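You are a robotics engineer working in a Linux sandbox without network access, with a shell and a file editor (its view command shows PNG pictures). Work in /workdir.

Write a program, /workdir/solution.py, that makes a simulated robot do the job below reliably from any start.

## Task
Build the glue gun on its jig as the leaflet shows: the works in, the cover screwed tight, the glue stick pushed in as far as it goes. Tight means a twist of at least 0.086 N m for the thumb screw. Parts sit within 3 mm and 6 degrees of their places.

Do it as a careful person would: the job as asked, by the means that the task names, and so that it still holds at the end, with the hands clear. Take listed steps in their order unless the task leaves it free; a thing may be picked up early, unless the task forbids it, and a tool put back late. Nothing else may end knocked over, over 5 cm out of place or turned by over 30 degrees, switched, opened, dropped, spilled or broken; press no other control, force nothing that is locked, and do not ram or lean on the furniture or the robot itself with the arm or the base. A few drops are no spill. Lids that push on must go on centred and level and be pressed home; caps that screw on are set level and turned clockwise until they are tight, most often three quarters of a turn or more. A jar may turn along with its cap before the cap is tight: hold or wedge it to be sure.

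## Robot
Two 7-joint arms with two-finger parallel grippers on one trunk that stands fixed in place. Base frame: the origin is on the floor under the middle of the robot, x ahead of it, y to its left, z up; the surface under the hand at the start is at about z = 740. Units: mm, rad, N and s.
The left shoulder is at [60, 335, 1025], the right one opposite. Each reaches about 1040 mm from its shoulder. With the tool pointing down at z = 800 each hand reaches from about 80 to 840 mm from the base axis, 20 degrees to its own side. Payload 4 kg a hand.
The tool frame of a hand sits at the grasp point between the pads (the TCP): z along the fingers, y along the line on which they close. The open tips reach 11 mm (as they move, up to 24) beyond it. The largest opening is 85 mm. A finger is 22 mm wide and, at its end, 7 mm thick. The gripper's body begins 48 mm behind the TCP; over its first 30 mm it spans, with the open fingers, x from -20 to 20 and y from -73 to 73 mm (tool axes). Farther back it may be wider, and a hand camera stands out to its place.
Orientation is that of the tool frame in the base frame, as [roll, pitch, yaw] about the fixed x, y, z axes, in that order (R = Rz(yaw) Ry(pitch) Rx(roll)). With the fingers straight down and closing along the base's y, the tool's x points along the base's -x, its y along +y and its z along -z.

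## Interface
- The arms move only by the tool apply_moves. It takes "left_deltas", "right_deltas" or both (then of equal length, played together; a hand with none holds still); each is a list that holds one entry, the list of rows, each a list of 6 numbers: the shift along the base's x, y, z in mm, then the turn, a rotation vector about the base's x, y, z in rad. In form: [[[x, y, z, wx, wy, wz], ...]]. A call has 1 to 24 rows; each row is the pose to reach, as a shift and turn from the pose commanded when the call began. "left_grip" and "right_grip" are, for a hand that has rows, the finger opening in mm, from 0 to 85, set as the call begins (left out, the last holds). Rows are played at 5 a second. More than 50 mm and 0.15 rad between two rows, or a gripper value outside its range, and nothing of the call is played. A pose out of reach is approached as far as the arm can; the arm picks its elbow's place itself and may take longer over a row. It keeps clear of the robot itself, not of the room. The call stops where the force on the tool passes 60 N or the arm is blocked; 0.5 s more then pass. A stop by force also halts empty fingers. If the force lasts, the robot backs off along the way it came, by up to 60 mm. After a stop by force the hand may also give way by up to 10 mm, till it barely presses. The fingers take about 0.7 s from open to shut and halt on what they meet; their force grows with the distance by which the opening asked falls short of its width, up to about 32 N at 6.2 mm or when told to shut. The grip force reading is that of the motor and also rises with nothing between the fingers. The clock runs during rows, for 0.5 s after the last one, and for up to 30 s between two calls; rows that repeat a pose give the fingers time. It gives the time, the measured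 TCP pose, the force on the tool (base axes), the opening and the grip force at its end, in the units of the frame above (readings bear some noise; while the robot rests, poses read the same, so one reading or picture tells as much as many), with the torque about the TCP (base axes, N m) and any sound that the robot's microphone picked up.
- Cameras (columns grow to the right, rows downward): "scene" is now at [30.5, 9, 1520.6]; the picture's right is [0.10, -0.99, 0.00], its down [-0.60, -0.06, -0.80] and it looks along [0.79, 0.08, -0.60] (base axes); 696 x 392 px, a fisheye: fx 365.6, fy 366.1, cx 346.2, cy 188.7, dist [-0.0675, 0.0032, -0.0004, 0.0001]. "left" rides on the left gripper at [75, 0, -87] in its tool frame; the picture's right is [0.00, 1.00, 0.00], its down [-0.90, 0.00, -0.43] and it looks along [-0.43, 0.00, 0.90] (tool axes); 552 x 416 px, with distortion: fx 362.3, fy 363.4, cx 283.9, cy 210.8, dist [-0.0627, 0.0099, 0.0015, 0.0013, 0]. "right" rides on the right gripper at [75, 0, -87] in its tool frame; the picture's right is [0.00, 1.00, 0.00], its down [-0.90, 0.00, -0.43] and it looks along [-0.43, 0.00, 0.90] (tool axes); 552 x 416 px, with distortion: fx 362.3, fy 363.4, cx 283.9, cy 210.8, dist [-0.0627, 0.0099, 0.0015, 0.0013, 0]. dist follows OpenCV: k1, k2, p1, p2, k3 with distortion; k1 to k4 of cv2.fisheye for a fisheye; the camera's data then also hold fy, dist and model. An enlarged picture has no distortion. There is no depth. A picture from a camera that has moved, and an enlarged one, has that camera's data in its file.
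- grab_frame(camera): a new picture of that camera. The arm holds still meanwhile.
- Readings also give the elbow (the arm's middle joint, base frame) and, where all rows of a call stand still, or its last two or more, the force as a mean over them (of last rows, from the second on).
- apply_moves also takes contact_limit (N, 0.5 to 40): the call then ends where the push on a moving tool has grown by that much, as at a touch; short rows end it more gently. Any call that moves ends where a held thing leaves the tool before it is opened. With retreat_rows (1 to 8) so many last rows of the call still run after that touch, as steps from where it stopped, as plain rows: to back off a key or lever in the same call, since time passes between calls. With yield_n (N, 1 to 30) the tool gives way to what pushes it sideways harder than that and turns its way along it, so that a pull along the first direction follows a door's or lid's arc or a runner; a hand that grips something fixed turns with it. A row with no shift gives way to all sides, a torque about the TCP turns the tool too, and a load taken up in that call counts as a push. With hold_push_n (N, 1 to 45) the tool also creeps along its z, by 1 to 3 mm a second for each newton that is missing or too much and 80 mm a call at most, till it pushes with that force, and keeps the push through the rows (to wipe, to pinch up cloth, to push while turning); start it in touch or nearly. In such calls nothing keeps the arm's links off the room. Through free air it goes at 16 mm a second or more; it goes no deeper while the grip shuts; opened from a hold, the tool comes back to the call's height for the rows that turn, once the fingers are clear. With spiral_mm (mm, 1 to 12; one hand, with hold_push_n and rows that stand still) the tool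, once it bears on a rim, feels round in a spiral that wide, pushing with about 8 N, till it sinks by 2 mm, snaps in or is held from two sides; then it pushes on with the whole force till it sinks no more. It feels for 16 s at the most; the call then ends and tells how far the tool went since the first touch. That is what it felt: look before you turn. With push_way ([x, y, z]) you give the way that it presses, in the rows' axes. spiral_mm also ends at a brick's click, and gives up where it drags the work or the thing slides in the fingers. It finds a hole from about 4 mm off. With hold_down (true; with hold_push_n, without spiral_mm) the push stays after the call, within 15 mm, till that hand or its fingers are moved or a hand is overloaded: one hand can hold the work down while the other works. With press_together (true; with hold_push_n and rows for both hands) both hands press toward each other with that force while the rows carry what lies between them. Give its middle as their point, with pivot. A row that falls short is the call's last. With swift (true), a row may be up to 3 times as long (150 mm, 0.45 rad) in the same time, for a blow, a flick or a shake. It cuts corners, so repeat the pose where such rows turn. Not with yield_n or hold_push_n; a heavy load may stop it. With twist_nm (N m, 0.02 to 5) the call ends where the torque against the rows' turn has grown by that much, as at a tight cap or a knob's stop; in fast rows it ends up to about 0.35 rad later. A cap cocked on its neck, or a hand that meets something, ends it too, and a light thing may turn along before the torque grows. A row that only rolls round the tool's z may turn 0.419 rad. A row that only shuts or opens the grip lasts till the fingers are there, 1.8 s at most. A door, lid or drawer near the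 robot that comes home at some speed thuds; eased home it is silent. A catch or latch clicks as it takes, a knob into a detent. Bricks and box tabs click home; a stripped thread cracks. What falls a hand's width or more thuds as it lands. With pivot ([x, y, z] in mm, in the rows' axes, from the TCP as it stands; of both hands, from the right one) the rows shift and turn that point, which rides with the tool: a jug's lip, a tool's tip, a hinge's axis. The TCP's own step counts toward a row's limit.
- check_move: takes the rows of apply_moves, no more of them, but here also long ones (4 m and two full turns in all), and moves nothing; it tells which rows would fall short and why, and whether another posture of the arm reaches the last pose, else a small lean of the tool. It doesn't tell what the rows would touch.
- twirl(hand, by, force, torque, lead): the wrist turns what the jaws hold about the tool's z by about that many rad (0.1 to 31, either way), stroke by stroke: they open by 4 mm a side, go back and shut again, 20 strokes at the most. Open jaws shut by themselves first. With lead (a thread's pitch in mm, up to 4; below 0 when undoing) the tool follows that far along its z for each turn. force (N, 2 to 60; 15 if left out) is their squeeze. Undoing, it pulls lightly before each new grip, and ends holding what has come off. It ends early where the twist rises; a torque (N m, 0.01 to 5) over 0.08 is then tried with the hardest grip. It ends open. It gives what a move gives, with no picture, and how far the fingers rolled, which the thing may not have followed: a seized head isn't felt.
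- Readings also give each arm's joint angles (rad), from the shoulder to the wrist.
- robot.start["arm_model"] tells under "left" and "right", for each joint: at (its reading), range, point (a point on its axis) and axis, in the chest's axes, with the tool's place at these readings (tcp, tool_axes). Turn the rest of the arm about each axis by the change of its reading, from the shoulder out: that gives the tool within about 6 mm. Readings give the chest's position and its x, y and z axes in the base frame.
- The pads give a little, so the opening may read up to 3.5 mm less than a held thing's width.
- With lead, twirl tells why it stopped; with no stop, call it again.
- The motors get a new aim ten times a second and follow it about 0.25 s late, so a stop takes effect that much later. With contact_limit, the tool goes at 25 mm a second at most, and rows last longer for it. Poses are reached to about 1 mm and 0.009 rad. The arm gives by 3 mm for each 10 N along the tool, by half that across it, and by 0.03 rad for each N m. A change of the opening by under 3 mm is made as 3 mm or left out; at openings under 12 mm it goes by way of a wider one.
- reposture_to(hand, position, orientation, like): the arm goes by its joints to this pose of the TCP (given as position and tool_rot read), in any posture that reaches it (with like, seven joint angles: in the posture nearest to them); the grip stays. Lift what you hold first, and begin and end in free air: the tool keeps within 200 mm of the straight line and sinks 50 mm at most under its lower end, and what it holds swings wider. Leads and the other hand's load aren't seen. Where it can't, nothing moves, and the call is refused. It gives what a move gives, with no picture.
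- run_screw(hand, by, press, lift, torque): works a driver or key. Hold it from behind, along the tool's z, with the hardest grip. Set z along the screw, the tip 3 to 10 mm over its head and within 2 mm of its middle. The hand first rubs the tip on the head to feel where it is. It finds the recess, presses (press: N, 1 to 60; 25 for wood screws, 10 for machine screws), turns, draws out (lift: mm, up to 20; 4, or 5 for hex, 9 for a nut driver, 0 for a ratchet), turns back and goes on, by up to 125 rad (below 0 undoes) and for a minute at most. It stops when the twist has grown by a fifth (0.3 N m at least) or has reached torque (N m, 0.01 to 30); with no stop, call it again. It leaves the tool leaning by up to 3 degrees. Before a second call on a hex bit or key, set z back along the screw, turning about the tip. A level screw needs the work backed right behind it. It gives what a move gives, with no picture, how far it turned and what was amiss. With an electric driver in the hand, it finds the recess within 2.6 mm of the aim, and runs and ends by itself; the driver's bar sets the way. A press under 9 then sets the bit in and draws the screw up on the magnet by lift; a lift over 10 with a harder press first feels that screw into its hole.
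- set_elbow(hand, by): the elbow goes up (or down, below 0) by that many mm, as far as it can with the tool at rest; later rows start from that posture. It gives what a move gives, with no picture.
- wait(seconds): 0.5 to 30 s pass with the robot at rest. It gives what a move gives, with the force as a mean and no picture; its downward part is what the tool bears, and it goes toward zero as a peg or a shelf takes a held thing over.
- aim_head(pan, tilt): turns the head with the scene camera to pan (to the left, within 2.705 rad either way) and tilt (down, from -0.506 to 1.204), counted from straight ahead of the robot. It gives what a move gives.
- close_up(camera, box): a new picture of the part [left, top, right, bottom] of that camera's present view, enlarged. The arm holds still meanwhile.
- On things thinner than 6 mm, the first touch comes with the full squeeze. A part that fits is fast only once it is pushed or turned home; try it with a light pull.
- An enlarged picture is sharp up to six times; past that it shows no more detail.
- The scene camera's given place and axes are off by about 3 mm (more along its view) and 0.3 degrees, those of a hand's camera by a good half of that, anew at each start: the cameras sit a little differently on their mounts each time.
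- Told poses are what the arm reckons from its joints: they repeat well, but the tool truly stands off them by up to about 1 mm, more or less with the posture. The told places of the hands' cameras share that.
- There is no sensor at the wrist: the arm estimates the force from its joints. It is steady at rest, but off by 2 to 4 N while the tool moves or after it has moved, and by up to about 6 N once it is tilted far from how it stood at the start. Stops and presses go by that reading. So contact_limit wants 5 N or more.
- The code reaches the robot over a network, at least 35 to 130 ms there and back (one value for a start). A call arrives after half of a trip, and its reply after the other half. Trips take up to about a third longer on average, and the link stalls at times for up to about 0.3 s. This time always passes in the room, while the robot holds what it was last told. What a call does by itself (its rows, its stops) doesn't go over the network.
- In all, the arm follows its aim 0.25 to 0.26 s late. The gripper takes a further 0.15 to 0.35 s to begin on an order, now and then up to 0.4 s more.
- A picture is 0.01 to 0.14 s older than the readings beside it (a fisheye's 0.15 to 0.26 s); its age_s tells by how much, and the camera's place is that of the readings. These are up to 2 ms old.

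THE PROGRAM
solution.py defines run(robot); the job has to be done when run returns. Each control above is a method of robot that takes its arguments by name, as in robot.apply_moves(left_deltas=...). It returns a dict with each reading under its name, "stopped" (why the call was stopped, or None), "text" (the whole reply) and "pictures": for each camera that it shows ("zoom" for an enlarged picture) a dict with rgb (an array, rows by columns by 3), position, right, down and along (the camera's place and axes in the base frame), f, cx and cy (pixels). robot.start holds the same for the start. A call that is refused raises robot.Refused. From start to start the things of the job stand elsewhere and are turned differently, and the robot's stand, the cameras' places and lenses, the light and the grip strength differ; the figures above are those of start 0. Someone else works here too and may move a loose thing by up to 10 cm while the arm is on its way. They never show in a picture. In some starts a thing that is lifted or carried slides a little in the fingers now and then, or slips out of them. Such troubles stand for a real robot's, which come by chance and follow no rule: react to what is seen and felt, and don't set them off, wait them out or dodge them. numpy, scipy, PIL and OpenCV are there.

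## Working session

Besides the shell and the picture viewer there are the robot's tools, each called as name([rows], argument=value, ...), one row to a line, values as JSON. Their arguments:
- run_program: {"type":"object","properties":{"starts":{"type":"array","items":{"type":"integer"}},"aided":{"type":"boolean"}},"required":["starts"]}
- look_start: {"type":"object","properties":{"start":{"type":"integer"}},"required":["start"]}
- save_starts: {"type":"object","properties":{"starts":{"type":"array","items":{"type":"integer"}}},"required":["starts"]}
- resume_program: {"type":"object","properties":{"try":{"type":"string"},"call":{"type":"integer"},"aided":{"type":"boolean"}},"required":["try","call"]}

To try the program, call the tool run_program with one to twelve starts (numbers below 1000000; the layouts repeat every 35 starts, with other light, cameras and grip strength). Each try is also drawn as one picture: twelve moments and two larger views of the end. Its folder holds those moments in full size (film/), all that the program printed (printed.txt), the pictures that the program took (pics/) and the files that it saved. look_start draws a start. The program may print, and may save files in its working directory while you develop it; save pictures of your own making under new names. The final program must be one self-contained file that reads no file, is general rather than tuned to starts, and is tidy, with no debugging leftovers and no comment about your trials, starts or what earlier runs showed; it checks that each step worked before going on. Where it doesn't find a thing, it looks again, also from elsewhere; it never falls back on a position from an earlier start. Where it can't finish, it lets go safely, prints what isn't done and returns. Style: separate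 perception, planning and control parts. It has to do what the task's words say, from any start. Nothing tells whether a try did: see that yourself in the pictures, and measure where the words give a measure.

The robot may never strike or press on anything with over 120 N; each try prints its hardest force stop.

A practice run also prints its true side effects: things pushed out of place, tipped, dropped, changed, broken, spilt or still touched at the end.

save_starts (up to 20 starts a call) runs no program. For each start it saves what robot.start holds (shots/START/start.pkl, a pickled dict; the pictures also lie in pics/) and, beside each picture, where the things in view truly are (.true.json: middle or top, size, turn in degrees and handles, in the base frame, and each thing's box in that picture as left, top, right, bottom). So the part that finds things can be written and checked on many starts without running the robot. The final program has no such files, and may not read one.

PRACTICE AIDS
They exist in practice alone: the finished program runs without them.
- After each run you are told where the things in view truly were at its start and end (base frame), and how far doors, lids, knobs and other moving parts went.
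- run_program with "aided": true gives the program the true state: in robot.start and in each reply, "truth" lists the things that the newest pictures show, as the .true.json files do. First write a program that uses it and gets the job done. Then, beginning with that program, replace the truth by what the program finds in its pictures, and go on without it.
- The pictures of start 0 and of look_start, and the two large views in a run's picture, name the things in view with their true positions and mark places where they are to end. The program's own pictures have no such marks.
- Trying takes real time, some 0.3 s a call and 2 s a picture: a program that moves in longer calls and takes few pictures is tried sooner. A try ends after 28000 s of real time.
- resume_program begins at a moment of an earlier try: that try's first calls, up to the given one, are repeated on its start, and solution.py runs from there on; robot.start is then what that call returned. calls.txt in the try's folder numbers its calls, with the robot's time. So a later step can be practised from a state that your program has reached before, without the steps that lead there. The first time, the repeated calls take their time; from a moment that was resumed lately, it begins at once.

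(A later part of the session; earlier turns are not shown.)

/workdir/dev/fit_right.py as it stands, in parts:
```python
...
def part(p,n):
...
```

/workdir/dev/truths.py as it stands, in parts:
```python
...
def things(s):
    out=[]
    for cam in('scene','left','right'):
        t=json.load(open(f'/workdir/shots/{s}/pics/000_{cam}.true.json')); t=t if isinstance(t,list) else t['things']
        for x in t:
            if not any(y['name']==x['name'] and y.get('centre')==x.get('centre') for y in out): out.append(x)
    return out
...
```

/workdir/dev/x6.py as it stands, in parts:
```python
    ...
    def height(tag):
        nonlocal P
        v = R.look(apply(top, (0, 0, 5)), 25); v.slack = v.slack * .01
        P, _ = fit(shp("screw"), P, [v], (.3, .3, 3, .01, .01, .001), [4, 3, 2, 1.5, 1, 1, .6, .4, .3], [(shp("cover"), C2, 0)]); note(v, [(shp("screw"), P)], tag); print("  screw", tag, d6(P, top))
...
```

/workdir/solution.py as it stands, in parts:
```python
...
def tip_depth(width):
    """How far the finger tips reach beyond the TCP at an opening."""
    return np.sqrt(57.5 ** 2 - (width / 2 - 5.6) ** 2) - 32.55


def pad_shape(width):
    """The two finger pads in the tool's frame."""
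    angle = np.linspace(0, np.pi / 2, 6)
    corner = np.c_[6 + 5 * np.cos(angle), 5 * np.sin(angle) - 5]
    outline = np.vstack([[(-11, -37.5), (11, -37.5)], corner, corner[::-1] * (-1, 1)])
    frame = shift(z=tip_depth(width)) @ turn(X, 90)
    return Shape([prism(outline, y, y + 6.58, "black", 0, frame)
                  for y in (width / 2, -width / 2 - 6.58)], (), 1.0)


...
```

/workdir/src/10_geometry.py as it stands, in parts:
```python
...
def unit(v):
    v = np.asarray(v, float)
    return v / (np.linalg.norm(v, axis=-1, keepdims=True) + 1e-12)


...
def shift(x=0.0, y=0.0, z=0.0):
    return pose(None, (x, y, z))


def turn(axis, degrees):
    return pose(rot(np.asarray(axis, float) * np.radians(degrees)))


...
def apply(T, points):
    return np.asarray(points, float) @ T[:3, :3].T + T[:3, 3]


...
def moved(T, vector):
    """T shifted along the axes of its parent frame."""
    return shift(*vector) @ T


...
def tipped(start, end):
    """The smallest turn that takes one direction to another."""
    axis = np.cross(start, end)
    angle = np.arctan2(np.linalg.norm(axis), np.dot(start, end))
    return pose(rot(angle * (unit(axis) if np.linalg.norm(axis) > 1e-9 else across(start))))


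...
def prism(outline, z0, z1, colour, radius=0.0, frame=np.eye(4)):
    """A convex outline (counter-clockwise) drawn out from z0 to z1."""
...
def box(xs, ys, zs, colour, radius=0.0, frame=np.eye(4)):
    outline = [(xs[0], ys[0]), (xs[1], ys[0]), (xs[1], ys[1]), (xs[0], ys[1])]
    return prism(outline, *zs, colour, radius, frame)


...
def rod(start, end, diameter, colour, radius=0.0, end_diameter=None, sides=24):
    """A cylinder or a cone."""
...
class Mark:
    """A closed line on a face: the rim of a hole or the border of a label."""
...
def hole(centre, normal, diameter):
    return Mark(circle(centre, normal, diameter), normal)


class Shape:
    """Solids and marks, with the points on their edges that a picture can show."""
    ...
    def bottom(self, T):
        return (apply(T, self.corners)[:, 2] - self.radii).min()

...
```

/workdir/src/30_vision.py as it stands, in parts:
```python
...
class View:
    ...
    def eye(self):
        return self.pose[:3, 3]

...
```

```bash
cd /workdir && cat dev/x_common.py dev/x2h.py dev/x2.py dev/x5.py dev/x9.py dev/x10.py dev/lib.py dev/truths.py dev/vz.py dev/show.py
```

```text
import pickle, time
np.set_printoptions(precision=2, suppress=True, linewidth=170)
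SH = {}
def shp(n):
    if n not in SH:
        SH[n] = {"sleeve": lambda: bored_block_shape(18, 18, "red"), "carriage": lambda: bored_block_shape(16, 22, "white"), "guide": lambda: bored_block_shape(22, 18, "black"),
                 "heater": heater_shape, "pilot light": pilot_shape, "switch": switch_shape, "trigger": trigger_shape, "cell": cell_shape, "screw": screw_shape, "stick": stick_shape,
                 "charging module": lambda: Shape([block(20, 10, 18, "green", 1)], (), 1.0), "housing": housing_shape, "cover": cover_shape}[n]()
    return SH[n]
TN = {"sleeve": "red stick sleeve", "carriage": "white feed carriage", "guide": "black stick guide", "heater": "heater", "pilot light": "pilot light module", "switch": "power switch",
      "trigger": "glue gun trigger", "cell": "battery cell", "screw": "thumb screw", "stick": "long glue stick", "charging module": "charging module", "housing": "glue gun housing", "cover": "glue gun cover"}
OFF = {"heater": (16.5, 0, 0), "trigger": (-5.3, 21.5, 0), "switch": (0, 0, -7), "pilot light": (0, 0, -3.75), "screw": (0, 0, 7), "housing": (.5, 67, -12.75), "cover": (.5, 67, 7.5)}
def seed(truth, n, pick=lambda L: L[0]):
    t = pick([x for x in truth if x["name"] == TN[n]])
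    return shift(*t["centre"]) @ turn(Z, t["yaw"]) @ shift(*OFF.get(n, (0, 0, 0)))
PIC = []
def note(view, items, tag):
    im = view.rgb.copy()
    for shape, T in items:
        t = Trace(view, shape, T)
        for u, o in zip(view.project(t.points), t.outline): cv2.circle(im, (int(u[0] * 16), int(u[1] * 16)), 12, (255, 0, 255) if o else (0, 255, 255), -1, cv2.LINE_AA, 4)
    cv2.putText(im, tag, (5, 20), 0, .7, (255, 0, 0), 2)
    cv2.imwrite("n%03d.jpg" % len(PIC), im[..., ::-1]); PIC.append(tag)
def d6(A, B): return difference(A, B) * [1, 1, 1, 57.3, 57.3, 57.3]
def calibrate(arm):
    V, W = [], []
    for w in (44, 22):
        arm.jaws(w); v = arm.look(apply(arm.pose, (0, 0, 12)), w / 2 + 8); v.pose = inverse(arm.pose) @ v.pose; v.blockers = []; v.slack = v.slack * .05; V.append(v); W.append(pad_shape(arm.width))
    T, _ = fit(W, np.eye(4), V, [3] * 3 + [.002] * 3, [4, 4, 3, 3, 2, 2, 1.5, 1, 1, .5, .5, .3, .3]); arm.mount = inverse(T)
    print("mount", arm.side, d6(T, np.eye(4))); note(V[0], [(W[0], T)], "cal"); arm.jaws(85)
def station(p, heading, height=150, ang=33, lat=0):
    T = hand_pose((0, 0, 0), heading); local = CAMERA + np.array([-np.tan(np.radians(ang)) * height, lat, height])
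    return moved(T, p - apply(T, local))
def settle(arm, T, n=3):
    for i in range(n):
        e = d6(arm.pose, T)
        if np.linalg.norm(e[:3]) < .12 and np.linalg.norm(e[3:]) < .12: break
        arm.move(T)
    return d6(arm.pose, T)
GR = {"sleeve": (90, 18, (0, 0, 1.5), 14.3), "heater": (0, 20, (0, 0, 1.5), 14.3), "guide": (90, 22, (0, 0, 3), 14.3), "carriage": (0, 22, (0, 0, 1.5), 14.3),
      "pilot light": (90, 11, (0, -3, 2), 13.8), "switch": (0, 7, (0, 0, 14), 11.3), "trigger": (-65, 13, (0, 0, 2.5), 13.3), "charging module": (0, 10, (0, 0, 2.5), 13.3), "cell": (0, 18, (0, 0, -3), 13.3)}
GR["cell"] = (90, 18, (0, 0, -3), 13.3)
def over(arm, T, z=850):
    up = moved(arm.aim, (0, 0, max(0, z - arm.aim[2, 3]))); arm.move(up) if z - arm.aim[2, 3] > 3 else 0
    arm.move(moved(T, (0, 0, max(0, z - T[2, 3]))))
    if T[2, 3] < z: arm.move(T, step=20)
def margin(arm, T): return abs(wrapped(attitude(T)[0] - arm.bearing(T), 155 * arm.sign) - 120 * arm.sign)
def measure(arm, name, T, r, spread=(2, 2, 1, .03, .03, .1), hs=(10, 90), height=165):
    V = []
    for h in hs:
        az = arm.bearing(hand_pose(T[:3, 3], 0)); over(arm, station(T[:3, 3], az + h * arm.sign, height, 25), 830); V.append(arm.look(T[:3, 3], r))
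    F, own = fit(shp(name), T, V, spread, [3, 3, 2, 2, 1.5, 1, 1, .6, .4, .3]); note(V[-1], [(shp(name), F)], name)
    print(name, "fit-seed", d6(F, T), "own", [o[:3] for o in own]); return F, V
def inhand(arm, name, rel, gun, r=45, placed=()):
    c = (arm.pose @ rel)[:3, 3]; v = arm.look(c - (0, 0, 8), r); v.slack = v.slack * .01
    P, _ = fit(shp(name), arm.pose @ rel, [v], (1, 1, .4, .02, .02, .02), [2, 1.5, 1, 1, .6, .4, .3])
    G, _ = fit(shp("housing"), gun, [v], (1, 1, .5, .003, .003, .005), [1.5, 1, .6, .4, .3], [(shp(name), P, .7)] + [(shp(n), gun @ S, 1) for n, S in placed])
    note(v, [(shp(name), P), (shp("housing"), G)], name + " in hand"); print(" in hand", d6(inverse(arm.pose) @ P, rel), "gun", d6(G, gun))
    return inverse(arm.pose) @ P, G
def run(robot):
    L, R = Arm(robot, "left"), Arm(robot, "right"); truth = robot.start["truth"]
    calibrate(L); R.move(hand_pose((400, -420, 1050), 0)); L.move(hand_pose((400, 420, 1050), 0)); truth = truth + robot.grab_frame(camera="scene")["truth"]
    gun, _ = measure(L, "housing", shift(740, 72, 752) @ turn(Z, -90), 110, (2, 2, 1, .005, .005, .02), (40, 130), 200); print(gun); placed = []
    for name, (hd, w, off, z) in GR.items():
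        x, y, a = POCKETS[name][:3] if name in POCKETS else (*PIN, 0); S = shift(x, y, z + .6) @ turn(Z, a)
        T0 = seed(truth, name)
        if name == "cell": T0 = T0
        T, V = measure(L, name, T0, 42 if name in ("heater", "trigger", "cell") else 22, (2, 2, 1, .03, .03, .1))
        if name == "cell":
            T = pose(np.c_[unit(np.cross(T[:3, 1], Z)), T[:3, 1], np.cross(unit(np.cross(T[:3, 1], Z)), T[:3, 1])], T[:3, 3]); hd = 90
        syms = [np.eye(4)] if name in ("heater", "trigger") else [np.eye(4), turn(Z, 180)]
        opts = [(hand_pose(np.add(off, (0, 0, tip_depth(w))), hd + k), s) for k in (0, 180) for s in syms]
        G, s = min(opts, key=lambda o: max(margin(L, T @ o[1] @ o[0]), margin(L, gun @ S @ o[0]))); T = T @ s; pick = T @ G
        if name == "guide":
            G = hand_pose(off, 90) @ turn(Y, -12) @ shift(z=-tip_depth(w)); pick = T @ G
        L.jaws(w + 12); over(L, moved(pick, (0, 0, 25)), 830); st = L.move(pick, step=8, contact_limit=8); e = d6(L.pose, pick); L.jaws(0)
        print(" picked", st, "err", e, "w", L.width, L.reply["left_grasp_force"], "call heading", round(L.heading)); rel = inverse(L.pose) @ T; rel[1, 3] = inverse(G)[1, 3]
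        L.move(moved(L.aim, (0, 0, 20)), step=10); hover = 24 if name == "trigger" else 16; extra = 4.5 if name == "cell" else 0
        over(L, moved(gun @ S @ inverse(rel), (0, 0, hover)), 835)
        rel, g = inhand(L, name, rel, gun, placed=placed); goal = g @ S @ inverse(rel)
        L.move(moved(goal, (0, 0, hover - 3))); print(" before descent", d6(L.pose @ rel, g @ S), L.force)
        st = L.move(moved(goal, (0, 0, extra - (0 if extra else 2))), step=3, contact_limit=10); print(" descent", bool(st), d6(L.pose @ rel, g @ S), L.force, L.width)
        L.jaws(max(w + 4, 12.5)); L.move(moved(L.aim, (0, 0, 30)), step=10); L.jaws(60); v = L.look((g @ S)[:3, 3], 40)
        P, _ = fit(shp(name), g @ S, [v], (1, 1, 1, .03, .03, .03), [3, 2, 1, .6, .4], [(shp("housing"), g, .3)] + [(shp(n), gun @ q, 1) for n, q in placed]); note(v, [(shp(name), P)], name + " seated"); print(" seated", d6(P, g @ S))
        placed.append((name, S))
    over(L, station(apply(gun, (10, -50, 10)), 20, 220, 25)); note(L.look(apply(gun, (10, -50, 10)), 110), [], "all"); L.move(hand_pose((400, 420, 1050), 0))
    S = dict(placed)["cell"]; top = apply(gun @ S, (0, 0, 9)); L.jaws(0); P = hand_pose(top + (0, 0, tip_depth(0)), 100); over(L, moved(P, (0, 0, 12)))
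    for d in (0, -2, -4, -6, -8, -10):
        st = L.move(moved(P, (0, 0, d)), step=3, contact_limit=35); print("press", d, bool(st), d6(L.pose, P)[:3], L.force, [l for l in L.reply["text"].split("\n") if "sound" in l or "click" in l])
    L.move(moved(P, (0, 0, 40))); L.jaws(60); note(L.look(top, 45), [(shp("cell"), gun @ S)], "cell pressed"); over(L, hand_pose((400, 420, 1050), 0))
def tail(r): return [l for l in r["text"].split("\n") if not l.startswith(("left", "right", "time", "chest", "head"))]
def run(robot):
    L, R = Arm(robot, "left"), Arm(robot, "right"); L.mount = shift(.46, .54, .01) @ pose(rot(np.radians([-.04, .01, .11]))); L.jaws(85)
    R.mount = shift(1.28, 1.74, 2.18) @ pose(rot(np.radians([-.12, 0, .1]))); gun0 = shift(739.7, 71.7, 751.9) @ turn(Z, -90); S = shift(z=COVER_TOP)
    R.move(moved(R.aim, (0, -100, 100)))
    gun, _ = measure(L, "housing", gun0, 110, (2, 2, 1, .005, .005, .02), (40, 130), 200); over(L, hand_pose((400, 420, 1050), 0))
    G = shift(45.5, -55, -9) @ turn(Z, 10.5) @ hand_pose((0, 0, tip_depth(42)), 90); rel = inverse(G)
    over(R, moved(gun @ S @ inverse(rel), (0, 0, 24)), 845)
    def check(tag):
        v = R.look(apply(gun, (45, -70, 30)), 85); v.slack = v.slack * .01
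        P, _ = fit(shp("cover"), R.pose @ rel, [v], (1, 1, .5, .02, .02, .02), [3, 2, 1.5, 1, 1, .6, .4, .3]); note(v, [], tag); print("   cover", tag, d6(P, gun @ S), [round((P @ shift(*b))[2, 3] - (gun @ S)[2, 3], 1) for b in BOSSES]); return P
    P = check("in hand"); rel = inverse(R.pose) @ P; goal = gun @ S @ inverse(rel)
    R.move(moved(goal, (0, 0, 20))); print("hover", d6(R.pose @ rel, gun @ S))
    st = R.move(moved(goal, (0, 0, -2)), step=3, contact_limit=7); print("descent", bool(st), d6(R.pose @ rel, gun @ S), R.force); check("down")
    c = gun @ shift(*BOSSES[1])
    for amp in (.6, 1.2):
        R.follow([moved(c @ turn(Z, a * amp) @ inverse(c) @ goal, (0, 0, -1)) for a in (0, .5, 1, .5, 0, -.5, -1, -.5, 0, 0)], contact_limit=25); print("sweep", d6(R.pose @ rel, gun @ S), R.force, R.reply["right_ft_torque"], tail(R.reply)); check("swept")
    R.jaws(52); R.move(moved(R.aim, (0, 0, 30)), step=10); R.jaws(85)
    V = []
    for h, c in ((0, (40, -80, 15)), (20, (0, -20, 15))):
        c = apply(gun, c); over(R, station(c, h, 170, 45), 830); V.append(R.look(c, 80))
    C, _ = fit(shp("cover"), gun @ S, V, (2, 2, 2, .02, .02, .03), [4, 3, 2, 2, 1, 1, .5, .3]); print("cover", d6(C, gun @ S)); note(V[0], [], "cover"); note(V[1], [], "cover"); print(repr(gun.round(4)), repr(C.round(4)))
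def tail(r): return [l for l in r["text"].split("\n") if not l.startswith(("left", "right", "time", "chest", "head"))]
def run(robot):
    L, R = Arm(robot, "left"), Arm(robot, "right"); TILT = 28
    R.mount = shift(1.28, 1.74, 2.18) @ pose(rot(np.radians([-.12, 0, .1]))); C = shift(740.6, 71.8, 781.4) @ turn(Z, -90.79)
    def at(p, h, tilt=TILT): return shift(*p) @ hand_pose((0, 0, 0), h) @ turn(Y, tilt) @ shift(x=-2, z=-tip_depth(16))
    top = shift(753.8, 43.9, 785.9); R.move(moved(R.aim, (0, 0, 40))); R.move(hand_pose((650, 0, 850), -60)); R.move(at(top[:3, 3] + (0, 0, 40), -152)); R.move(at(top[:3, 3] + (0, 0, 12), -152)); print(d6(R.pose, R.aim))
    v = R.look(apply(top, (0, 0, 5)), 45); v.slack = v.slack * .01; C2, _ = fit(shp("cover"), C, [v], (1, 1, .4, .002, .002, .005), [2, 1.5, 1, 1, .6, .4, .3], [(shp("screw"), moved(top, (0, 0, 5)), 2)]); print("cover", d6(C2, C)); note(v, [(shp("cover"), C2)], "cover")
    top = shift(*(C2 @ shift(*BOSSES[1], 4.5))[:3, 3]); R.move(at(top[:3, 3] + (0, 0, 4.5), -152)); R.move(at(top[:3, 3] + (0, 0, 4.5), -152 - 45))
    turned = 0; span = 90; t0 = time.time()
    for i in range(30):
        p = lambda a: top[:3, 3] + (0, 0, max(0, 4.7 - .7 * (turned + a) / 360) - .5)
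        R.follow([at(p(0), -152 + a) for a in np.linspace(-span / 2, span / 2, 13)[1:]]); R.jaws(0); f0 = R.force; w0 = R.width; e0 = d6(R.pose, R.aim)[:3]
        R.follow([at(p(a), -152 + span / 2 - a) for a in np.linspace(0, span, 13)[1:]]); turned += span; line = f"{i} w {w0} {R.width} e {e0} {d6(R.pose, R.aim)[:3]} F {f0} {R.force} tz {R.reply['right_ft_torque'][2]}"
        if i > 21: a = robot.wait(seconds=.5)["right_ft_torque"][2]
        R.jaws(25)
        if i > 21: b = robot.wait(seconds=.5)["right_ft_torque"][2]; line += f" held {a} free {b} diff {a - b:.2f}"; note(R.look(apply(top, (0, 0, 2)), 16), [], f"s{i}")
        print(line, tail(R.reply))
    print(time.time() - t0, R.reply["time"])
def tail(r): return [l for l in r["text"].split("\n") if not l.startswith(("left", "right", "time", "chest", "head"))]
def run(robot):
    L, R = Arm(robot, "left"), Arm(robot, "right"); R.heading = wrapped(R.heading, -180)
    R.mount = shift(1.28, 1.74, 2.18) @ pose(rot(np.radians([-.12, 0, .1]))); C = shift(740.6, 71.8, 781.4) @ turn(Z, -90.79)
    R.move(moved(R.aim, (0, 0, 60))); R.resync(); R.jaws(85); V = []
    over(R, station(np.array([690, 30, 781.]), -60, 170, 30)); v = R.look((690, 30, 781), 100); C, _ = fit(shp("cover"), C, [v], (2, 2, .3, .001, .001, .02), [3, 2, 1.5, 1, 1, .6, .4, .3]); gun = C @ shift(z=-COVER_TOP); print(gun[:3, 3]); note(v, [(shp("cover"), C)], "cover")
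    T = shift(798.5, -175, 763.3) @ turn(Z, -90)
    for h in (-5, -60): over(R, station(T[:3, 3], h, 150, 50)); V.append(R.look(T[:3, 3], 90))
    T1, _ = fit(shp("stick"), T, V, (2, 3, 1, .02, .001, .03), [4, 3, 2, 2, 1, 1, .5, .3]); print("stick", d6(T1, T)); note(V[0], [(shp("stick"), T1)], "stick"); T = T1
    pick = T @ shift(64) @ turn(X, -12) @ hand_pose((0, 0, tip_depth(7) - 5), 180); 
    if pick[0, 2] < 0: pick = T @ shift(64) @ turn(X, 12) @ hand_pose((0, 0, tip_depth(7) - 5), 180)
    print(pick.round(2)); pick = pick @ turn(Z, 180) if pick[1, 0] < 0 else pick; print(attitude(pick))
    R.jaws(19); over(R, moved(pick, (0, 0, 25)), 830); print(R.move(pick, step=8, contact_limit=8)); R.jaws(0); print("w", R.width, d6(R.pose, pick)); rel = inverse(R.pose) @ T; rel[1, 3] = 0
    R.move(moved(R.aim, (0, 0, 30)), step=10); S = lambda tip: gun @ shift(tip + 75, 0, BORE); over(R, moved(S(90) @ inverse(rel), (0, 0, 30)), 830); R.move(S(80) @ inverse(rel), step=10)
    v = R.look(apply(gun, (100, 0, 15)), 70); note(v, [(shp("stick"), R.pose @ rel)], "before"); v.slack *= .01
    P, _ = fit(shp("stick"), R.pose @ rel, [v], (1, 1, .3, .005, .001, .02), [3, 2, 1, 1, .5, .3]); print("in hand", d6(P, R.pose @ rel), "tip", apply(inverse(gun) @ P, (-75, 0, 0)))
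    for tip in (72, 64, 50, 30, 12, 0, -15, -25, -35, -40, -44, -48, -52):
        st = R.move(S(tip) @ inverse(rel), step=5, contact_limit=15); print(tip, bool(st), apply(inverse(gun) @ R.pose @ rel, (-75, 0, 0)), R.force, R.width, tail(R.reply)[:1] if not st else "")
        if st and tip < -42: break
    note(R.look(apply(gun, (90, 0, 15)), 40), [(shp("stick"), R.pose @ rel)], "in"); R.jaws(19); note(R.look(apply(gun, (90, 0, 15)), 40), [(shp("stick"), R.pose @ rel)], "open")
    end = R.aim; R.move(moved(end, (0, -32, 0))); R.jaws(0); print("push")
    for lim in (10, 20, 30, 40):
        st = R.move(moved(end, (0, 0, 0)), step=3, contact_limit=lim); print(lim, bool(st), d6(R.pose, end)[:3], R.force, tail(R.reply)[:1] if not st else "")
    R.move(moved(end, (0, -35, 0))); R.jaws(60); note(R.look(apply(gun, (90, 0, 15)), 50), [(shp("stick"), S(-42))], "pushed"); R.move(moved(R.aim, (0, 0, 80)))
import glob,pickle,sys,time,os
for _f in sorted(glob.glob('/workdir/src/*.py')): exec(compile(open(_f).read(),_f,'exec'))
import vz
np.set_printoptions(precision=3,suppress=True,linewidth=160)
def toolpose(p): return pose(Rotation.from_euler('xyz',p['rpy']).as_matrix(),p['tcp'])
def drawv(view,items,scale=1,others=()):
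    im=cv2.resize(view.rgb,None,fx=scale,fy=scale,interpolation=cv2.INTER_CUBIC)
    for shape,T in items:
        t=Trace(view,shape,T,others)
        for u,o in zip((view.project(t.points)+.5)*scale-.5,t.outline): cv2.circle(im,(int(u[0]*16),int(u[1]*16)),12,(255,0,255) if o else (0,255,255),-1,cv2.LINE_AA,4)
    return im
def hand_shape(w): return Shape([box(*b,'black') for b in hand_boxes(w)[:8]],(),1000)
import json,glob,collections,numpy as np
def things(s):
    out=[]
    for cam in('scene','left','right'):
        t=json.load(open(f'/workdir/shots/{s}/pics/000_{cam}.true.json')); t=t if isinstance(t,list) else t['things']
        for x in t:
            if not any(y['name']==x['name'] and y.get('centre')==x.get('centre') for y in out): out.append(x)
    return out
if __name__=='__main__':
    D=collections.defaultdict(list)
    small='heater,red stick sleeve,white feed carriage,black stick guide,glue gun trigger,power switch,pilot light module,battery cell,charging module,thumb screw'.split(',')
    for s in range(23):
        T=things(s)
        for x in T:
            if x['name'] in small or x['name'] in('glue gun cover','long glue stick'): D[x['name']].append(f"{s}:{x.get('tilt')}" if x.get('tilt') else '.')
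        P=[x for x in T if x['name'] in small]; d=sorted((round(np.linalg.norm(np.subtract(a['centre'],b['centre'])[:2])),a['name'][:9],b['name'][:9]) for i,a in enumerate(P) for b in P[:i])
        print(s,len(P),d[:2],[(x['name'][:5],x['centre'][:2],x['yaw']) for x in T if 'board' in x['name'] or 'jig' in x['name']])
    for k,v in D.items(): print(k,' '.join(v))
    print([x for x in things(0) if x['name'] in('glue gun leaflet','denim shorts','yellow backdrop cloth','glue gun jig')])
import numpy as np, cv2, pickle
from scipy.spatial.transform import Rotation as Rot
def rv(v): return Rot.from_rotvec(v).as_matrix()
def lg(R): return Rot.from_matrix(R).as_rotvec()
def project(pic,P):
    q=(np.asarray(P,float)-pic['position'])@np.array([pic['right'],pic['down'],pic['along']]).T
    x,y=q[...,0]/q[...,2],q[...,1]/q[...,2]
    if pic.get('model')=='radial':
        k1,k2,p1,p2,k3=pic['dist']; r2=x*x+y*y; k=1+r2*(k1+r2*(k2+r2*k3))
        x,y=x*k+2*p1*x*y+p2*(r2+2*x*x),y*k+p1*(r2+2*y*y)+2*p2*x*y
    elif pic.get('model')=='fisheye':
        r=np.hypot(x,y)+1e-12; t=np.arctan(r); k=pic['dist']; s=t*(1+k[0]*t**2+k[1]*t**4+k[2]*t**6+k[3]*t**8)/r; x,y=x*s,y*s
    return np.stack([pic['cx']+pic['f']*x,pic['cy']+pic.get('fy',pic['f'])*y],-1)
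def rect(pic,O,ex,ey,w,h,res):
    """image col along ex, row along -ey; O = centre"""
    u,v=np.meshgrid((np.arange(w)-w/2)*res,(h/2-np.arange(h))*res)
    P=np.array(O,float)+u[...,None]*np.array(ex)+v[...,None]*np.array(ey)
    m=project(pic,P).astype(np.float32)
    return cv2.remap(pic['rgb'],m[...,0],m[...,1],cv2.INTER_CUBIC)
def save(p,im): cv2.imwrite(p,np.ascontiguousarray(im[...,::-1]))
def sheet(ims,cols,scale=1,labels=None):
    h=max(i.shape[0] for i in ims); w=max(i.shape[1] for i in ims); rows=-(-len(ims)//cols)
    out=np.zeros((rows*h,cols*w,3),np.uint8)
    for k,i in enumerate(ims):
        out[k//cols*h:k//cols*h+i.shape[0],k%cols*w:k%cols*w+i.shape[1]]=i
        cv2.putText(out,str(labels[k] if labels else k),(k%cols*w+4,k//cols*h+22),0,0.7,(255,0,255),2)
    return cv2.resize(out,None,fx=scale,fy=scale,interpolation=cv2.INTER_AREA) if scale!=1 else out
def grid(im,cx,cy,res,step=10,col=(0,0,255)):
    im=im.copy(); h,w=im.shape[:2]; ov=im.copy()
    for x in np.arange(np.ceil((cx-w/2*res)/step)*step,cx+w/2*res,step):
        u=int(round((x-cx)/res+w/2)); cv2.line(ov,(u,0),(u,h),col,1); cv2.putText(im,f'{x:.0f}',(u+2,12),0,0.45,(255,0,255),1); cv2.putText(ov,f'{x:.0f}',(u+2,12),0,0.45,(255,0,255),1)
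    for y in np.arange(np.ceil((cy-h/2*res)/step)*step,cy+h/2*res,step):
        v=int(round(h/2-(y-cy)/res)); cv2.line(ov,(0,v),(w,v),col,1); cv2.putText(im,f'{y:.0f}',(2,v-2),0,0.45,(255,0,255),1); cv2.putText(ov,f'{y:.0f}',(2,v-2),0,0.45,(255,0,255),1)
    return cv2.addWeighted(im,0.7,ov,0.3,0)
def mosaic(pics,O,ex,ey,w,h,res):
    acc=np.zeros((h,w,3),np.uint8); best=np.full((h,w),1e9)
    u,v=np.meshgrid((np.arange(w)-w/2)*res,(h/2-np.arange(h))*res)
    P=np.array(O,float)+u[...,None]*np.array(ex)+v[...,None]*np.array(ey)
    for p in pics:
        m=project(p,P).astype(np.float32); im=cv2.remap(p['rgb'],m[...,0],m[...,1],cv2.INTER_CUBIC)
        H,W=p['rgb'].shape[:2]; d=np.maximum(abs(m[...,0]/W-.5),abs(m[...,1]/H-.5)); d=np.where(d<0.495,d+(p['f']<500),1e10)
        k=d<best; acc[k]=im[k]; best[k]=d[k]
    return acc
import sys,glob,cv2,numpy as np; sys.path.insert(0,'/workdir/dev'); import vz
# show.py RUN cols scale idx...
d=sorted(glob.glob('/workdir/runs/*'))[-1] if sys.argv[1]=='last' else glob.glob(f'/workdir/runs/{sys.argv[1]}*')[0]
fs=sorted(glob.glob(d+'/n*.jpg')); idx=[]
for a in sys.argv[4:]: idx+=list(range(*map(int,a.split(':')))) if ':' in a else [int(a)]
idx=[i for i in (idx or range(len(fs))) if i<len(fs)]
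vz.save('/tmp/a.png',vz.sheet([cv2.imread(fs[i])[...,::-1] for i in idx],int(sys.argv[2]),float(sys.argv[3]),['%50d'%i for i in idx])); print(d,len(fs))
```

View /workdir/start0/pics/000_scene.png

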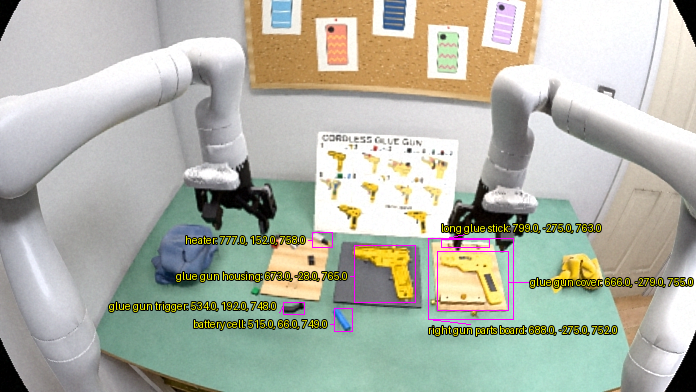

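```bash
cd /workdir && cat dev/x7.py dev/x8.py; df -h /workdir | tail -1; du -sh runs; python dev/truths.py | tail -13 | cut -c1-900; python - <<'E'
import pickle
s=pickle.load(open('/workdir/shots/3/start.pkl','rb'))
print(s.keys()); print({k:{a:(b if a!='rgb' else b.shape) for a,b in v.items()} for k,v in s['pictures'].items()})
E
```

```text
def tail(r): return [l for l in r["text"].split("\n") if not l.startswith(("left", "right", "time", "chest", "head"))]
def run(robot):
    L, R = Arm(robot, "left"), Arm(robot, "right")
    R.mount = shift(1.28, 1.74, 2.18) @ pose(rot(np.radians([-.12, 0, .1]))); top = np.array([598.3, 10.4, 781.4]); print(R.heading, R.pose[:3, 3], robot.start["right_joint angles"])
    R.heading = wrapped(R.heading, -180); R.move(hand_pose(top + (0, 0, 3.5 + tip_depth(16)), R.heading)); print(R.pose[:3, 3], R.reply["text"])
    for i in range(3):
        t = time.time(); r = R.read(robot.twirl(hand="right", by=9, force=15, torque=0.12, lead=0.7)); print("twirl", r["time"], time.time() - t, R.pose[:3, 3], attitude(R.pose), R.force, R.width, tail(r), r["right_ft_torque"]); R.resync()
        note(R.look(top + (0, 0, 5), 25), [], "twirl")
        if r["fingers rolled"] < 8.5: break
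    print(r["text"])
def tail(r): return [l for l in r["text"].split("\n") if not l.startswith(("left", "right", "time", "chest", "head"))]
def run(robot):
    L, R = Arm(robot, "left"), Arm(robot, "right"); top = np.array([597.9, 10.5, 781.4]); R.heading = wrapped(R.heading, -180)
    def at(h, tilt, z): return shift(*(top + (0, 0, z))) @ hand_pose((0, 0, 0), h) @ turn(Y, tilt) @ shift(z=-tip_depth(16))
    def stroke(tilt, z, nm, step, span=60, h0=32):
        R.jaws(25); R.move(at(h0 + span / 2, tilt, z)); R.jaws(0); h = R.heading; t0 = R.reply["time"]
        st = R.follow([at(h0 + span / 2 - a, tilt, z) for a in np.arange(step, span + .1, step)], twist_nm=nm)
        print(f"tilt {tilt} z {z} nm {nm} step {step}", "STOP" if st else "free", round(R.heading - h, 1), R.width, R.force, R.reply["right_ft_torque"], round(R.reply["time"] - t0, 1), (st or "")[:150] if nm == .06 else "")
    R.move(moved(R.aim, (0, 0, 15))); R.move(at(62, 0, 15))
    for nm in (.06, .09, .12, .15, .2): stroke(0, 1.5, nm, 4)
    R.jaws(0); print([robot.wait(seconds=1)["right_ft_torque"][2] for i in range(6)])
    R.jaws(25); R.move(at(32, 0, 8)); R.move(at(32, -22, 8))
    for nm in (.06, .09, .12, .15): stroke(-22, 3.5, nm, 4)
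    R.jaws(25)
    for nm, step in ((.04, 4), (.06, 4), (.09, 4), (.06, 8), (.09, 8)): stroke(-22, 25, nm, step, 96)
/dev/vda        252G  2.1G   80G   3% /
453M	runs
heater . . . . . . . . . . . . . . . . . . . . . . .
red stick sleeve . . . . 4:90 5:90 . . 8:90 10:90 . . . . . 16:90 17:90 . 19:90 . 21:90 .
white feed carriage . . . . . . . . . . . . . . . 15:90 . . . . . . .
black stick guide . 1:90 . . . 5:90 . . 8:90 . . . 12:90 13:90 . . . . . 19:90 . . 22:90
glue gun trigger 0:3 1:3 2:3 3:3 4:3 5:3 6:3 7:3 8:18 9:5 10:4 11:3 12:8 13:3 14:3 15:18 16:6 17:3 18:3 19:90 20:5 21:5 22:3
power switch 0:90 . . 3:90 . 5:90 . . . . 11:90 12:90 . . . . 17:90 18:90 . . 21:90 22:90
pilot light module . . . . . . . 7:90 . . 11:90 12:90 . . . . 17:90 . . . . .
battery cell . 1:45 2:9 . 4:14 5:171 6:7 . . . 10:7 11:7 . 13:84 . . . 17:8 . 19:140 20:7 21:179 22:9
charging module 0:90 . . . 4:90 . . 7:90 . 9:90 . . 12:90 . . 15:90 . . . 19:38 20:90 . 22:90
glue gun cover . . . . . . . . . . . . . . . . . . . . . . .
long glue stick 0:8 1:8 2:8 3:8 4:8 5:8 6:8 7:8 8:8 9:8 10:8 11:8 12:8 13:8 14:8 15:8 16:8 17:8 18:8 19:8 20:8 21:8 22:8
thumb screw 0:98 . 0:90 1:90 . 1:90 . 2:99 2:180 . . 3:90 . 4:90 4:90 5:90 . 5:90 6:90 . 6:90 . 7:90 7:90 8:90 8:90 8:90 9:90 9:90 9:90 10:90 . 10:90 . 11:90 . 12:90 12:90 12:90 . 13:90 13:90 . 14:101 14:90 15:180 15:180 15:90 16:90 . . . 17:90 17:90 . 18:90 18:90 . . 19:90 . . 20:101 21:90 . 21:90 . . 22:90
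[]
dict_keys(['stopped', 'text', 'time', 'left_position', 'left_tool_rot', 'left_wrist_force', 'left_ft_torque', 'left_width', 'left_grasp_force', 'left_joint angles', 'left_elbow', 'right_position', 'right_tool_rot', 'right_wrist_force', 'right_ft_torque', 'right_width', 'right_grasp_force', 'right_joint angles', 'right_elbow', 'chest position', 'chest axes', 'head pan, tilt', 'pictures', 'arm_model'])
{'scene': {'position': array([  -2. ,   14.4, 1480. ]), 'right': array([ 0.2588, -0.9659,  0.    ]), 'down': array([-0.9003, -0.2412, -0.3624]), 'along': array([ 0.35  ,  0.0938, -0.932 ]), 'f': 365.6, 'cx': 346.2, 'cy': 188.7, 'fy': 366.1, 'dist': array([-0.0675,  0.0032, -0.0004,  0.0001]), 'model': 'fisheye', 'age_s': 0.192, 'rgb': (392, 696, 3)}, 'right': {'position': array([ 343. , -195.4, 1164.8]), 'right': array([-4.0e-04,  1.0e+00,  2.3e-03]), 'down': array([ 9.015e-01, -5.000e-04,  4.328e-01]), 'along': array([ 0.4328,  0.0023, -0.9015]), 'f': 362.3, 'cx': 283.9, 'cy': 210.8, 'fy': 363.4, 'dist': array([-0.0627,  0.0099,  0.0015,  0.0013,  0.    ]), 'model': 'radial', 'age_s': 0.094, 'rgb': (416, 552, 3)}, 'left': {'position': array([ 430.2,  197.7, 1091.1]), 'right': array([-4.0e-04,  1.0e+00,  1.7e-03]), 'down': array([ 9.022e-01, -3.000e-04,  4.314e-01]), 'along': array([ 0.4314,  0.0017, -0.9022]), 'f': 362.3, 'cx': 283.9, 'cy': 210.8, 'fy': 363.4, 'dist': array([-0.0627,  0.0099,  0.0015,  0.0013,  0.    ]), 'model': 'radial', 'age_s': 0.091, 'rgb': (416, 552, 3)}}
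```

```bash
cd /workdir && cat > src/20_models.py <<'E'
# ======================================================================================
# Models. The gun's frame: x to the rear, y away from the handle, z up from the jig
# ======================================================================================

TABLE, JIG_TOP, BOARD_TOP, RACK_TOP = 740.0, 752.0, 748.0, 16.0
FLOOR, WALL_TOP, BOSS_TOP, COVER_TOP, BORE = 4.9, 14.8, 25.5, 29.6, 14.9
OUTLINE = np.array([(-84, -14), (-58, -22), (-36, -22), (-20, -42), (22, -42), (42, -150),
                    (48, -156), (80, -150), (83, -143), (64, -36), (72, -20), (72, 14), (64, 22),
                    (-58, 22), (-84, 14)], float)
PIECES = ([0, 1, 2, 13, 14], [13, 2, 9, 10, 11, 12], [2, 3, 4, 9], [4, 5, 6, 7, 8, 9])
BOSSES = ((-26, -21.5), (28, 13.5), (62.4, -141.6))
PIN = (-4, -31)
PEGS = ((-48.5, -27), (77, -13), (24, -85), (79, -91), (64.5, -158), (-47, 27), (41, 27))
RACK_HOLES = ((-75, -95), (-30, -95), (15, -95))
# x, y, turn, length, width, height of the side ribs, height of the end ribs
POCKETS = {"heater": (-60, 0, 0, 37, 21.2, 11.3, 7.1),
           "sleeve": (-27.5, 0, 0, 19, 19, 10.3, 10.3),
           "carriage": (4, 0, 0, 17, 23, 10.3, 10.3),
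           "guide": (54, 0, 0, 23, 19, 10.3, 10.3),
           "pilot light": (23.5, -21, 0, 12, 12, 10.3, 10.3),
           "switch": (47, -24, 0, 19, 13, 10.3, 10.3),
           "cell": (50, -74, 10.5, 19, 66, 13.9, 13.9),
           "charging module": (58.8, -121.6, 10.5, 21, 11, 10.3, 10.3)}


def block(length, width, height, colour, radius):
    return box((-length / 2, length / 2), (-width / 2, width / 2), (-height / 2, height / 2),
               colour, radius)


def label(x, y, length, width, degrees=0.0):
    corners = np.array([(-1, -1, 0), (1, -1, 0), (1, 1, 0), (-1, 1, 0)]) * (length, width, 0) / 2
    return Mark(apply(shift(x, y) @ turn(Z, degrees), corners), Z)


def housing_shape():
    solids = [prism(OUTLINE[piece], 0, 4.3, "yellow") for piece in PIECES]
    walls = [(OUTLINE[i], OUTLINE[(i + 1) % 15]) for i in range(15) if i not in (3, 10, 14)]
    walls += [(OUTLINE[10], (72, -5)), ((72, 5), OUTLINE[11]),
              (OUTLINE[14], (-84, 8)), ((-84, -8), OUTLINE[0])]
    for start, end in walls:
        dx, dy = np.subtract(end, start)
        frame = shift(*start) @ turn(Z, np.degrees(np.arctan2(dy, dx)))
        solids.append(box((0, np.hypot(dx, dy)), (0, 2.3), (3, WALL_TOP), "yellow", 0.45, frame))
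    for x, y, degrees, length, width, sides, ends in POCKETS.values():
        frame, a, b = shift(x, y) @ turn(Z, degrees), length / 2, width / 2
        for xs, ys, top in (((-a, a), (b, b + 2), sides), ((-a, a), (-b - 2, -b), sides),
                            ((a, a + 2), (-b - 2, b + 2), ends),
                            ((-a - 2, -a), (-b - 2, b + 2), ends)):
            solids.append(box(xs, ys, (3, top), "yellow", 0.45, frame))
    solids += [rod((x, y, 1), (x, y, BOSS_TOP), 9.2, "yellow") for x, y in BOSSES]
    solids += [rod((*PIN, 1), (*PIN, 23.9), 5.1, "yellow"),
               rod((*PIN, 23.9), (*PIN, 24.7), 5.1, "yellow", end_diameter=3.6)]
    return Shape(solids, [hole((x, y, BOSS_TOP), Z, 4.2) for x, y in BOSSES], 2.0)


def jig_shape():
    return Shape([box((-123, 107), (-172, 48), (-12, 0), "slate")]
                 + [rod((x, y, 0), (x, y, 8), 10, "steel", sides=12) for x, y in PEGS], (), 6.0)


def cover_shape():
    marks = [hole((x, y, 0), Z, 5.3) for x, y in BOSSES]
    marks += [hole((23.5, -21, 0), Z, 8.7), label(47, -24, 10.8, 10.8), label(-10, 4, 40, 13),
              label(52.5, -87.1, 24, 66, 10.5)]
    marks += [label(-70 + 6 * i, 0, 2, 16, -15) for i in range(5)]
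    return Shape([prism(OUTLINE[piece], WALL_TOP - COVER_TOP, 0, "yellow") for piece in PIECES],
                 marks, 2.0)


def left_board_shape():
    return Shape([box((-80, 80), (-110, 110), (-8, 0), "wood", 0.5),
                  *(box((x - 2, x + 2), (-80, -30), (-1, 8), "wood") for x in (-11.5, 11.5))],
                 (), 3.0)


def right_board_shape():
    solids = [box((-100, 100), (-125, 125), (-8, 0), "wood", 0.5),
              box((-92, 32), (-108, -82), (-1, RACK_TOP), "wood", 0.3)]
    for x in (-45, 45):
        solids.append(box((x - 5, x + 5), (100, 122), (-1, 12), "wood", 0.3))
        solids += [box((x - 5, x + 5), (y - 2.2, y + 2.2), (0, 16), "wood", 0.3)
                   for y in (105.2, 116.8)]
    return Shape(solids, [hole((x, y, RACK_TOP), Z, 5.5) for x, y in RACK_HOLES], 2.0)


def bored_block_shape(length, width, colour):
    return Shape([block(length, width, 20, colour, 1.5)],
                 [hole(X * s * length / 2, X * s, 12) for s in (1, -1)], 1.0)


def heater_shape():
    return Shape([block(36, 20, 20, "steel", 3), rod(-17 * X, -32 * X, 14, "black"),
                  rod(-32 * X, -40 * X, 14, "black", end_diameter=8.8),
                  rod(-40 * X, -51 * X, 8.4, "brass", end_diameter=2.4)], (), 1.2)


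def pilot_shape():
    return Shape([block(11, 11, 19, "grey", 1), rod(8 * Z, 16 * Z, 5, "lime", sides=16),
                  rod(16 * Z, 17 * Z, 5, "lime", end_diameter=3, sides=16)], (), 1.0)


def switch_shape():
    return Shape([block(18, 12, 14, "black", 1),
                  box((-3.5, 3.5), (-3.5, 3.5), (5, 21), "red", 0.7)], (), 1.0)


def trigger_shape():
    lever = ([(-3, 0), (4, -26.5), (17, -20), (4, -2)],
             [(4, -26.5), (-1.5, -44), (4, -50), (13.5, -46), (17, -20)])
    return Shape([rod(-9 * Z, 9 * Z, 13, "black")] + [prism(o, -7, 7, "black", 0.8) for o in lever],
                 [hole(9 * s * Z, s * Z, 5.8) for s in (1, -1)], 1.2)


def cell_shape():
    return Shape([rod(-32.5 * Y, 32.5 * Y, 18, "blue", 0.6)],
                 [hole(32.5 * s * Y, s * Y, 12) for s in (1, -1)], 1.5)


def screw_shape():
    return Shape([rod(-4.5 * Z, 4.5 * Z, 16, "brass", 1.2),
                  rod(-18.5 * Z, -4 * Z, 3.8, "brass", 0.8, sides=16)], (), 1.0)


# Two opposite faces: frame's y runs from one to the other; patch is their half size in x and z.
Grip = namedtuple("Grip", "frame width patch")


def block_grips(length, width, height, radius):
    a, b, c = np.array([length, width, height]) / 2 - radius
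    return [Grip(np.eye(4), width, (a, c)), Grip(turn(Z, 90), length, (b, c)),
            Grip(turn(X, 90), height, (a, b))]


def turns(axis, count):
    return [turn(axis, 360 * i / count) for i in range(count)]


def combined(first, second):
    return [A @ B for A in first for B in second]


class Kind:
    """A sort of loose part.

    symmetries are the turns that leave it the same; rests are the directions in its frame
    that point up when it lies on a flat top.
    """

    def __init__(self, name, shape, symmetries, rests, grips):
        self.name, self.shape, self.grips = name, shape, grips
        self.symmetries = np.array(symmetries)
        self.rests = [tipped(unit(up), Z) for up in rests]

    def resting(self, T, height):
        """T raised or lowered until the part stands on a top at that height."""
        return moved(T, (height - self.shape.bottom(T)) * Z)

    def nearest(self, T, goal):
        """The pose that looks like T and is turned least from the goal."""
        poses = T @ self.symmetries
        return poses[np.argmax((poses[:, :3, :3] * goal[:3, :3]).sum((1, 2)))]


def block_kind(name, shape, size, radius):
    return Kind(name, shape, combined(turns(X, 2), turns(Z, 2)), (Z, X, Y),
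                block_grips(*size, radius))


def make_kinds():
    return {kind.name: kind for kind in (
        block_kind("sleeve", bored_block_shape(18, 18, "red"), (18, 18, 20), 1.5),
        Kind("heater", heater_shape(), turns(X, 4), [Z], block_grips(36, 20, 20, 3)[:1]),
        block_kind("guide", bored_block_shape(22, 18, "black"), (22, 18, 20), 1.5),
        block_kind("carriage", bored_block_shape(16, 22, "white"), (16, 22, 20), 1.5),
        Kind("pilot light", pilot_shape(), turns(Z, 4), (Z, X), block_grips(11, 11, 19, 1)[:1]),
        Kind("switch", switch_shape(), turns(Z, 2), (Z, X, Y),
             block_grips(18, 12, 14, 1)[:2]
             + [Grip(shift(z=14) @ turn(Z, a), 7, (2.8, 6.3)) for a in (0, 90)]),
        Kind("trigger", trigger_shape(), [np.eye(4)], (Z, -Z, (0.993, 0.113, 0)),
             [Grip(turn(Z, -65), 13, (1.5, 9)), Grip(turn(X, 90), 18, (5, 5)),
              Grip(turn(Z, 6.5) @ shift(-0.8, -21.8), 56.6, (1.5, 7))]),
        block_kind("charging module", Shape([block(20, 10, 18, "green", 1)], (), 1.0),
                   (20, 10, 18), 1),
        Kind("cell", cell_shape(), combined(turns(Y, 24), turns(Z, 2)), (Z, Y),
             [Grip(turn(Z, 90), 18, (20, 1.5))]),
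        Kind("cover", cover_shape(), [np.eye(4)], [Z],
             [Grip(shift(45.5, -55, -7.4) @ turn(Z, 100.3), 42.5, (9, 7))]),
        Kind("screw", screw_shape(), turns(Z, 24), (Z, -Z, X),
             [Grip(np.eye(4), 16, (1.5, 3.4))]),
        Kind("stick", Shape([rod(-75 * X, 75 * X, 7, "white", 0.7)], (), 1.5),
             combined(turns(X, 24), turns(Z, 2)), [Z], [Grip(shift(64), 7, (10, 1))]))}


KINDS = make_kinds()
HOUSING, JIG = housing_shape(), jig_shape()
LEFT_BOARD, RIGHT_BOARD = left_board_shape(), right_board_shape()
WORKS = ("sleeve", "heater", "guide", "carriage", "pilot light", "switch", "trigger",
         "charging module", "cell")


def seat_of(name):
    """Where one of the works belongs, in the gun's frame."""
    x, y, degrees = POCKETS[name][:3] if name in POCKETS else (*PIN, 0)
    return KINDS[name].resting(shift(x, y) @ turn(Z, degrees), FLOOR)


def tip_depth(width):
    """How far the finger tips reach beyond the TCP at an opening."""
    return np.sqrt(57.5 ** 2 - (width / 2 - 5.6) ** 2) - 32.55


def pad_shape(width):
    """The two finger pads in the tool's frame."""
    angle = np.linspace(0, np.pi / 2, 6)
    corner = np.c_[6 + 5 * np.cos(angle), 5 * np.sin(angle) - 5]
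    outline = np.vstack([[(-11, -37.5), (11, -37.5)], corner, corner[::-1] * (-1, 1)])
    frame = shift(z=tip_depth(width)) @ turn(X, 90)
    return Shape([prism(outline, y, y + 6.58, "black", 0, frame)
                  for y in (width / 2, -width / 2 - 6.58)], (), 1.0)


def finger_boxes(width, opening):
    """Boxes (x, y and z ranges) that the fingers sweep between two openings, tips first."""
    tip = tip_depth(width)
    return [((-side, side), sorted((s * width / 2, s * (opening / 2 + out))),
             (tip - back, tip - front))
            for side, out, front, back in ((11, 6.6, 0, 37.5), (7.5, 10.8, 5.5, 40),
                                           (7.5, 12.5, 12, 40), (14, 22, 33, 62), (20, 32, 43, 75))
            for s in (1, -1)]


BODY_BOXES = [((-20, 20), (-73, 73), (-85, -48)), ((-45, 45), (-45, 45), (-150, -62)),
              ((45, 105), (-22, 22), (-125, -72)), ((-55, 55), (-55, 55), (-360, -150))]
E
python - <<'E'
import pickle,json,glob
for s in (0,2,6,8,19):
    import sys; sys.path.insert(0,'dev'); import truths
    print(s,[{k:x[k] for k in x if k in('name','centre','size','yaw','tilt','foot_top_z')} for x in truths.things(s) if 'board' in x['name'] or 'leaf' in x['name'] or 'stick' in x['name'] and 'long' in x['name']])
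E
```

```text
0 [{'name': 'long glue stick', 'centre': [799.0, -275.0, 763.0], 'size': [150.0, 7.0, 7.0], 'yaw': -90.0, 'tilt': 8, 'foot_top_z': [760.0, 767.0]}, {'name': 'right gun parts board', 'centre': [688.0, -275.0, 752.0], 'size': [200.0, 250.0, 24.0], 'yaw': -90.0, 'tilt': 0, 'foot_top_z': [740.0, 764.0]}]
2 [{'name': 'long glue stick', 'centre': [749.0, -275.0, 763.0], 'size': [150.0, 7.0, 7.0], 'yaw': -90.0, 'tilt': 8, 'foot_top_z': [760.0, 767.0]}, {'name': 'left gun parts board', 'centre': [612.0, 219.0, 748.0], 'size': [160.0, 220.0, 16.0], 'yaw': -85.0, 'tilt': 0, 'foot_top_z': [740.0, 756.0]}, {'name': 'right gun parts board', 'centre': [638.0, -275.0, 752.0], 'size': [200.0, 250.0, 24.0], 'yaw': -90.0, 'tilt': 0, 'foot_top_z': [740.0, 764.0]}]
6 [{'name': 'long glue stick', 'centre': [799.0, -175.0, 763.0], 'size': [150.0, 7.0, 7.0], 'yaw': -90.0, 'tilt': 8, 'foot_top_z': [760.0, 767.0]}, {'name': 'right gun parts board', 'centre': [688.0, -175.0, 752.0], 'size': [200.0, 250.0, 24.0], 'yaw': -90.0, 'tilt': 0, 'foot_top_z': [740.0, 764.0]}, {'name': 'left gun parts board', 'centre': [678.0, 310.0, 748.0], 'size': [160.0, 220.0, 16.0], 'yaw': -90.0, 'tilt': 0, 'foot_top_z': [740.0, 756.0]}]
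8 [{'name': 'long glue stick', 'centre': [773.0, -253.0, 763.0], 'size': [150.0, 7.0, 7.0], 'yaw': -102.0, 'tilt': 8, 'foot_top_z': [760.0, 767.0]}, {'name': 'right gun parts board', 'centre': [665.0, -230.0, 752.0], 'size': [200.0, 250.0, 24.0], 'yaw': -102.0, 'tilt': 0, 'foot_top_z': [740.0, 764.0]}, {'name': 'left gun parts board', 'centre': [678.0, 260.0, 748.0], 'size': [160.0, 220.0, 16.0], 'yaw': -90.0, 'tilt': 0, 'foot_top_z': [740.0, 756.0]}]
19 [{'name': 'long glue stick', 'centre': [799.0, -375.0, 763.0], 'size': [150.0, 7.0, 7.0], 'yaw': -90.0, 'tilt': 8, 'foot_top_z': [760.0, 767.0]}, {'name': 'left gun parts board', 'centre': [678.0, 110.0, 748.0], 'size': [160.0, 220.0, 16.0], 'yaw': -90.0, 'tilt': 0, 'foot_top_z': [740.0, 756.0]}]
```

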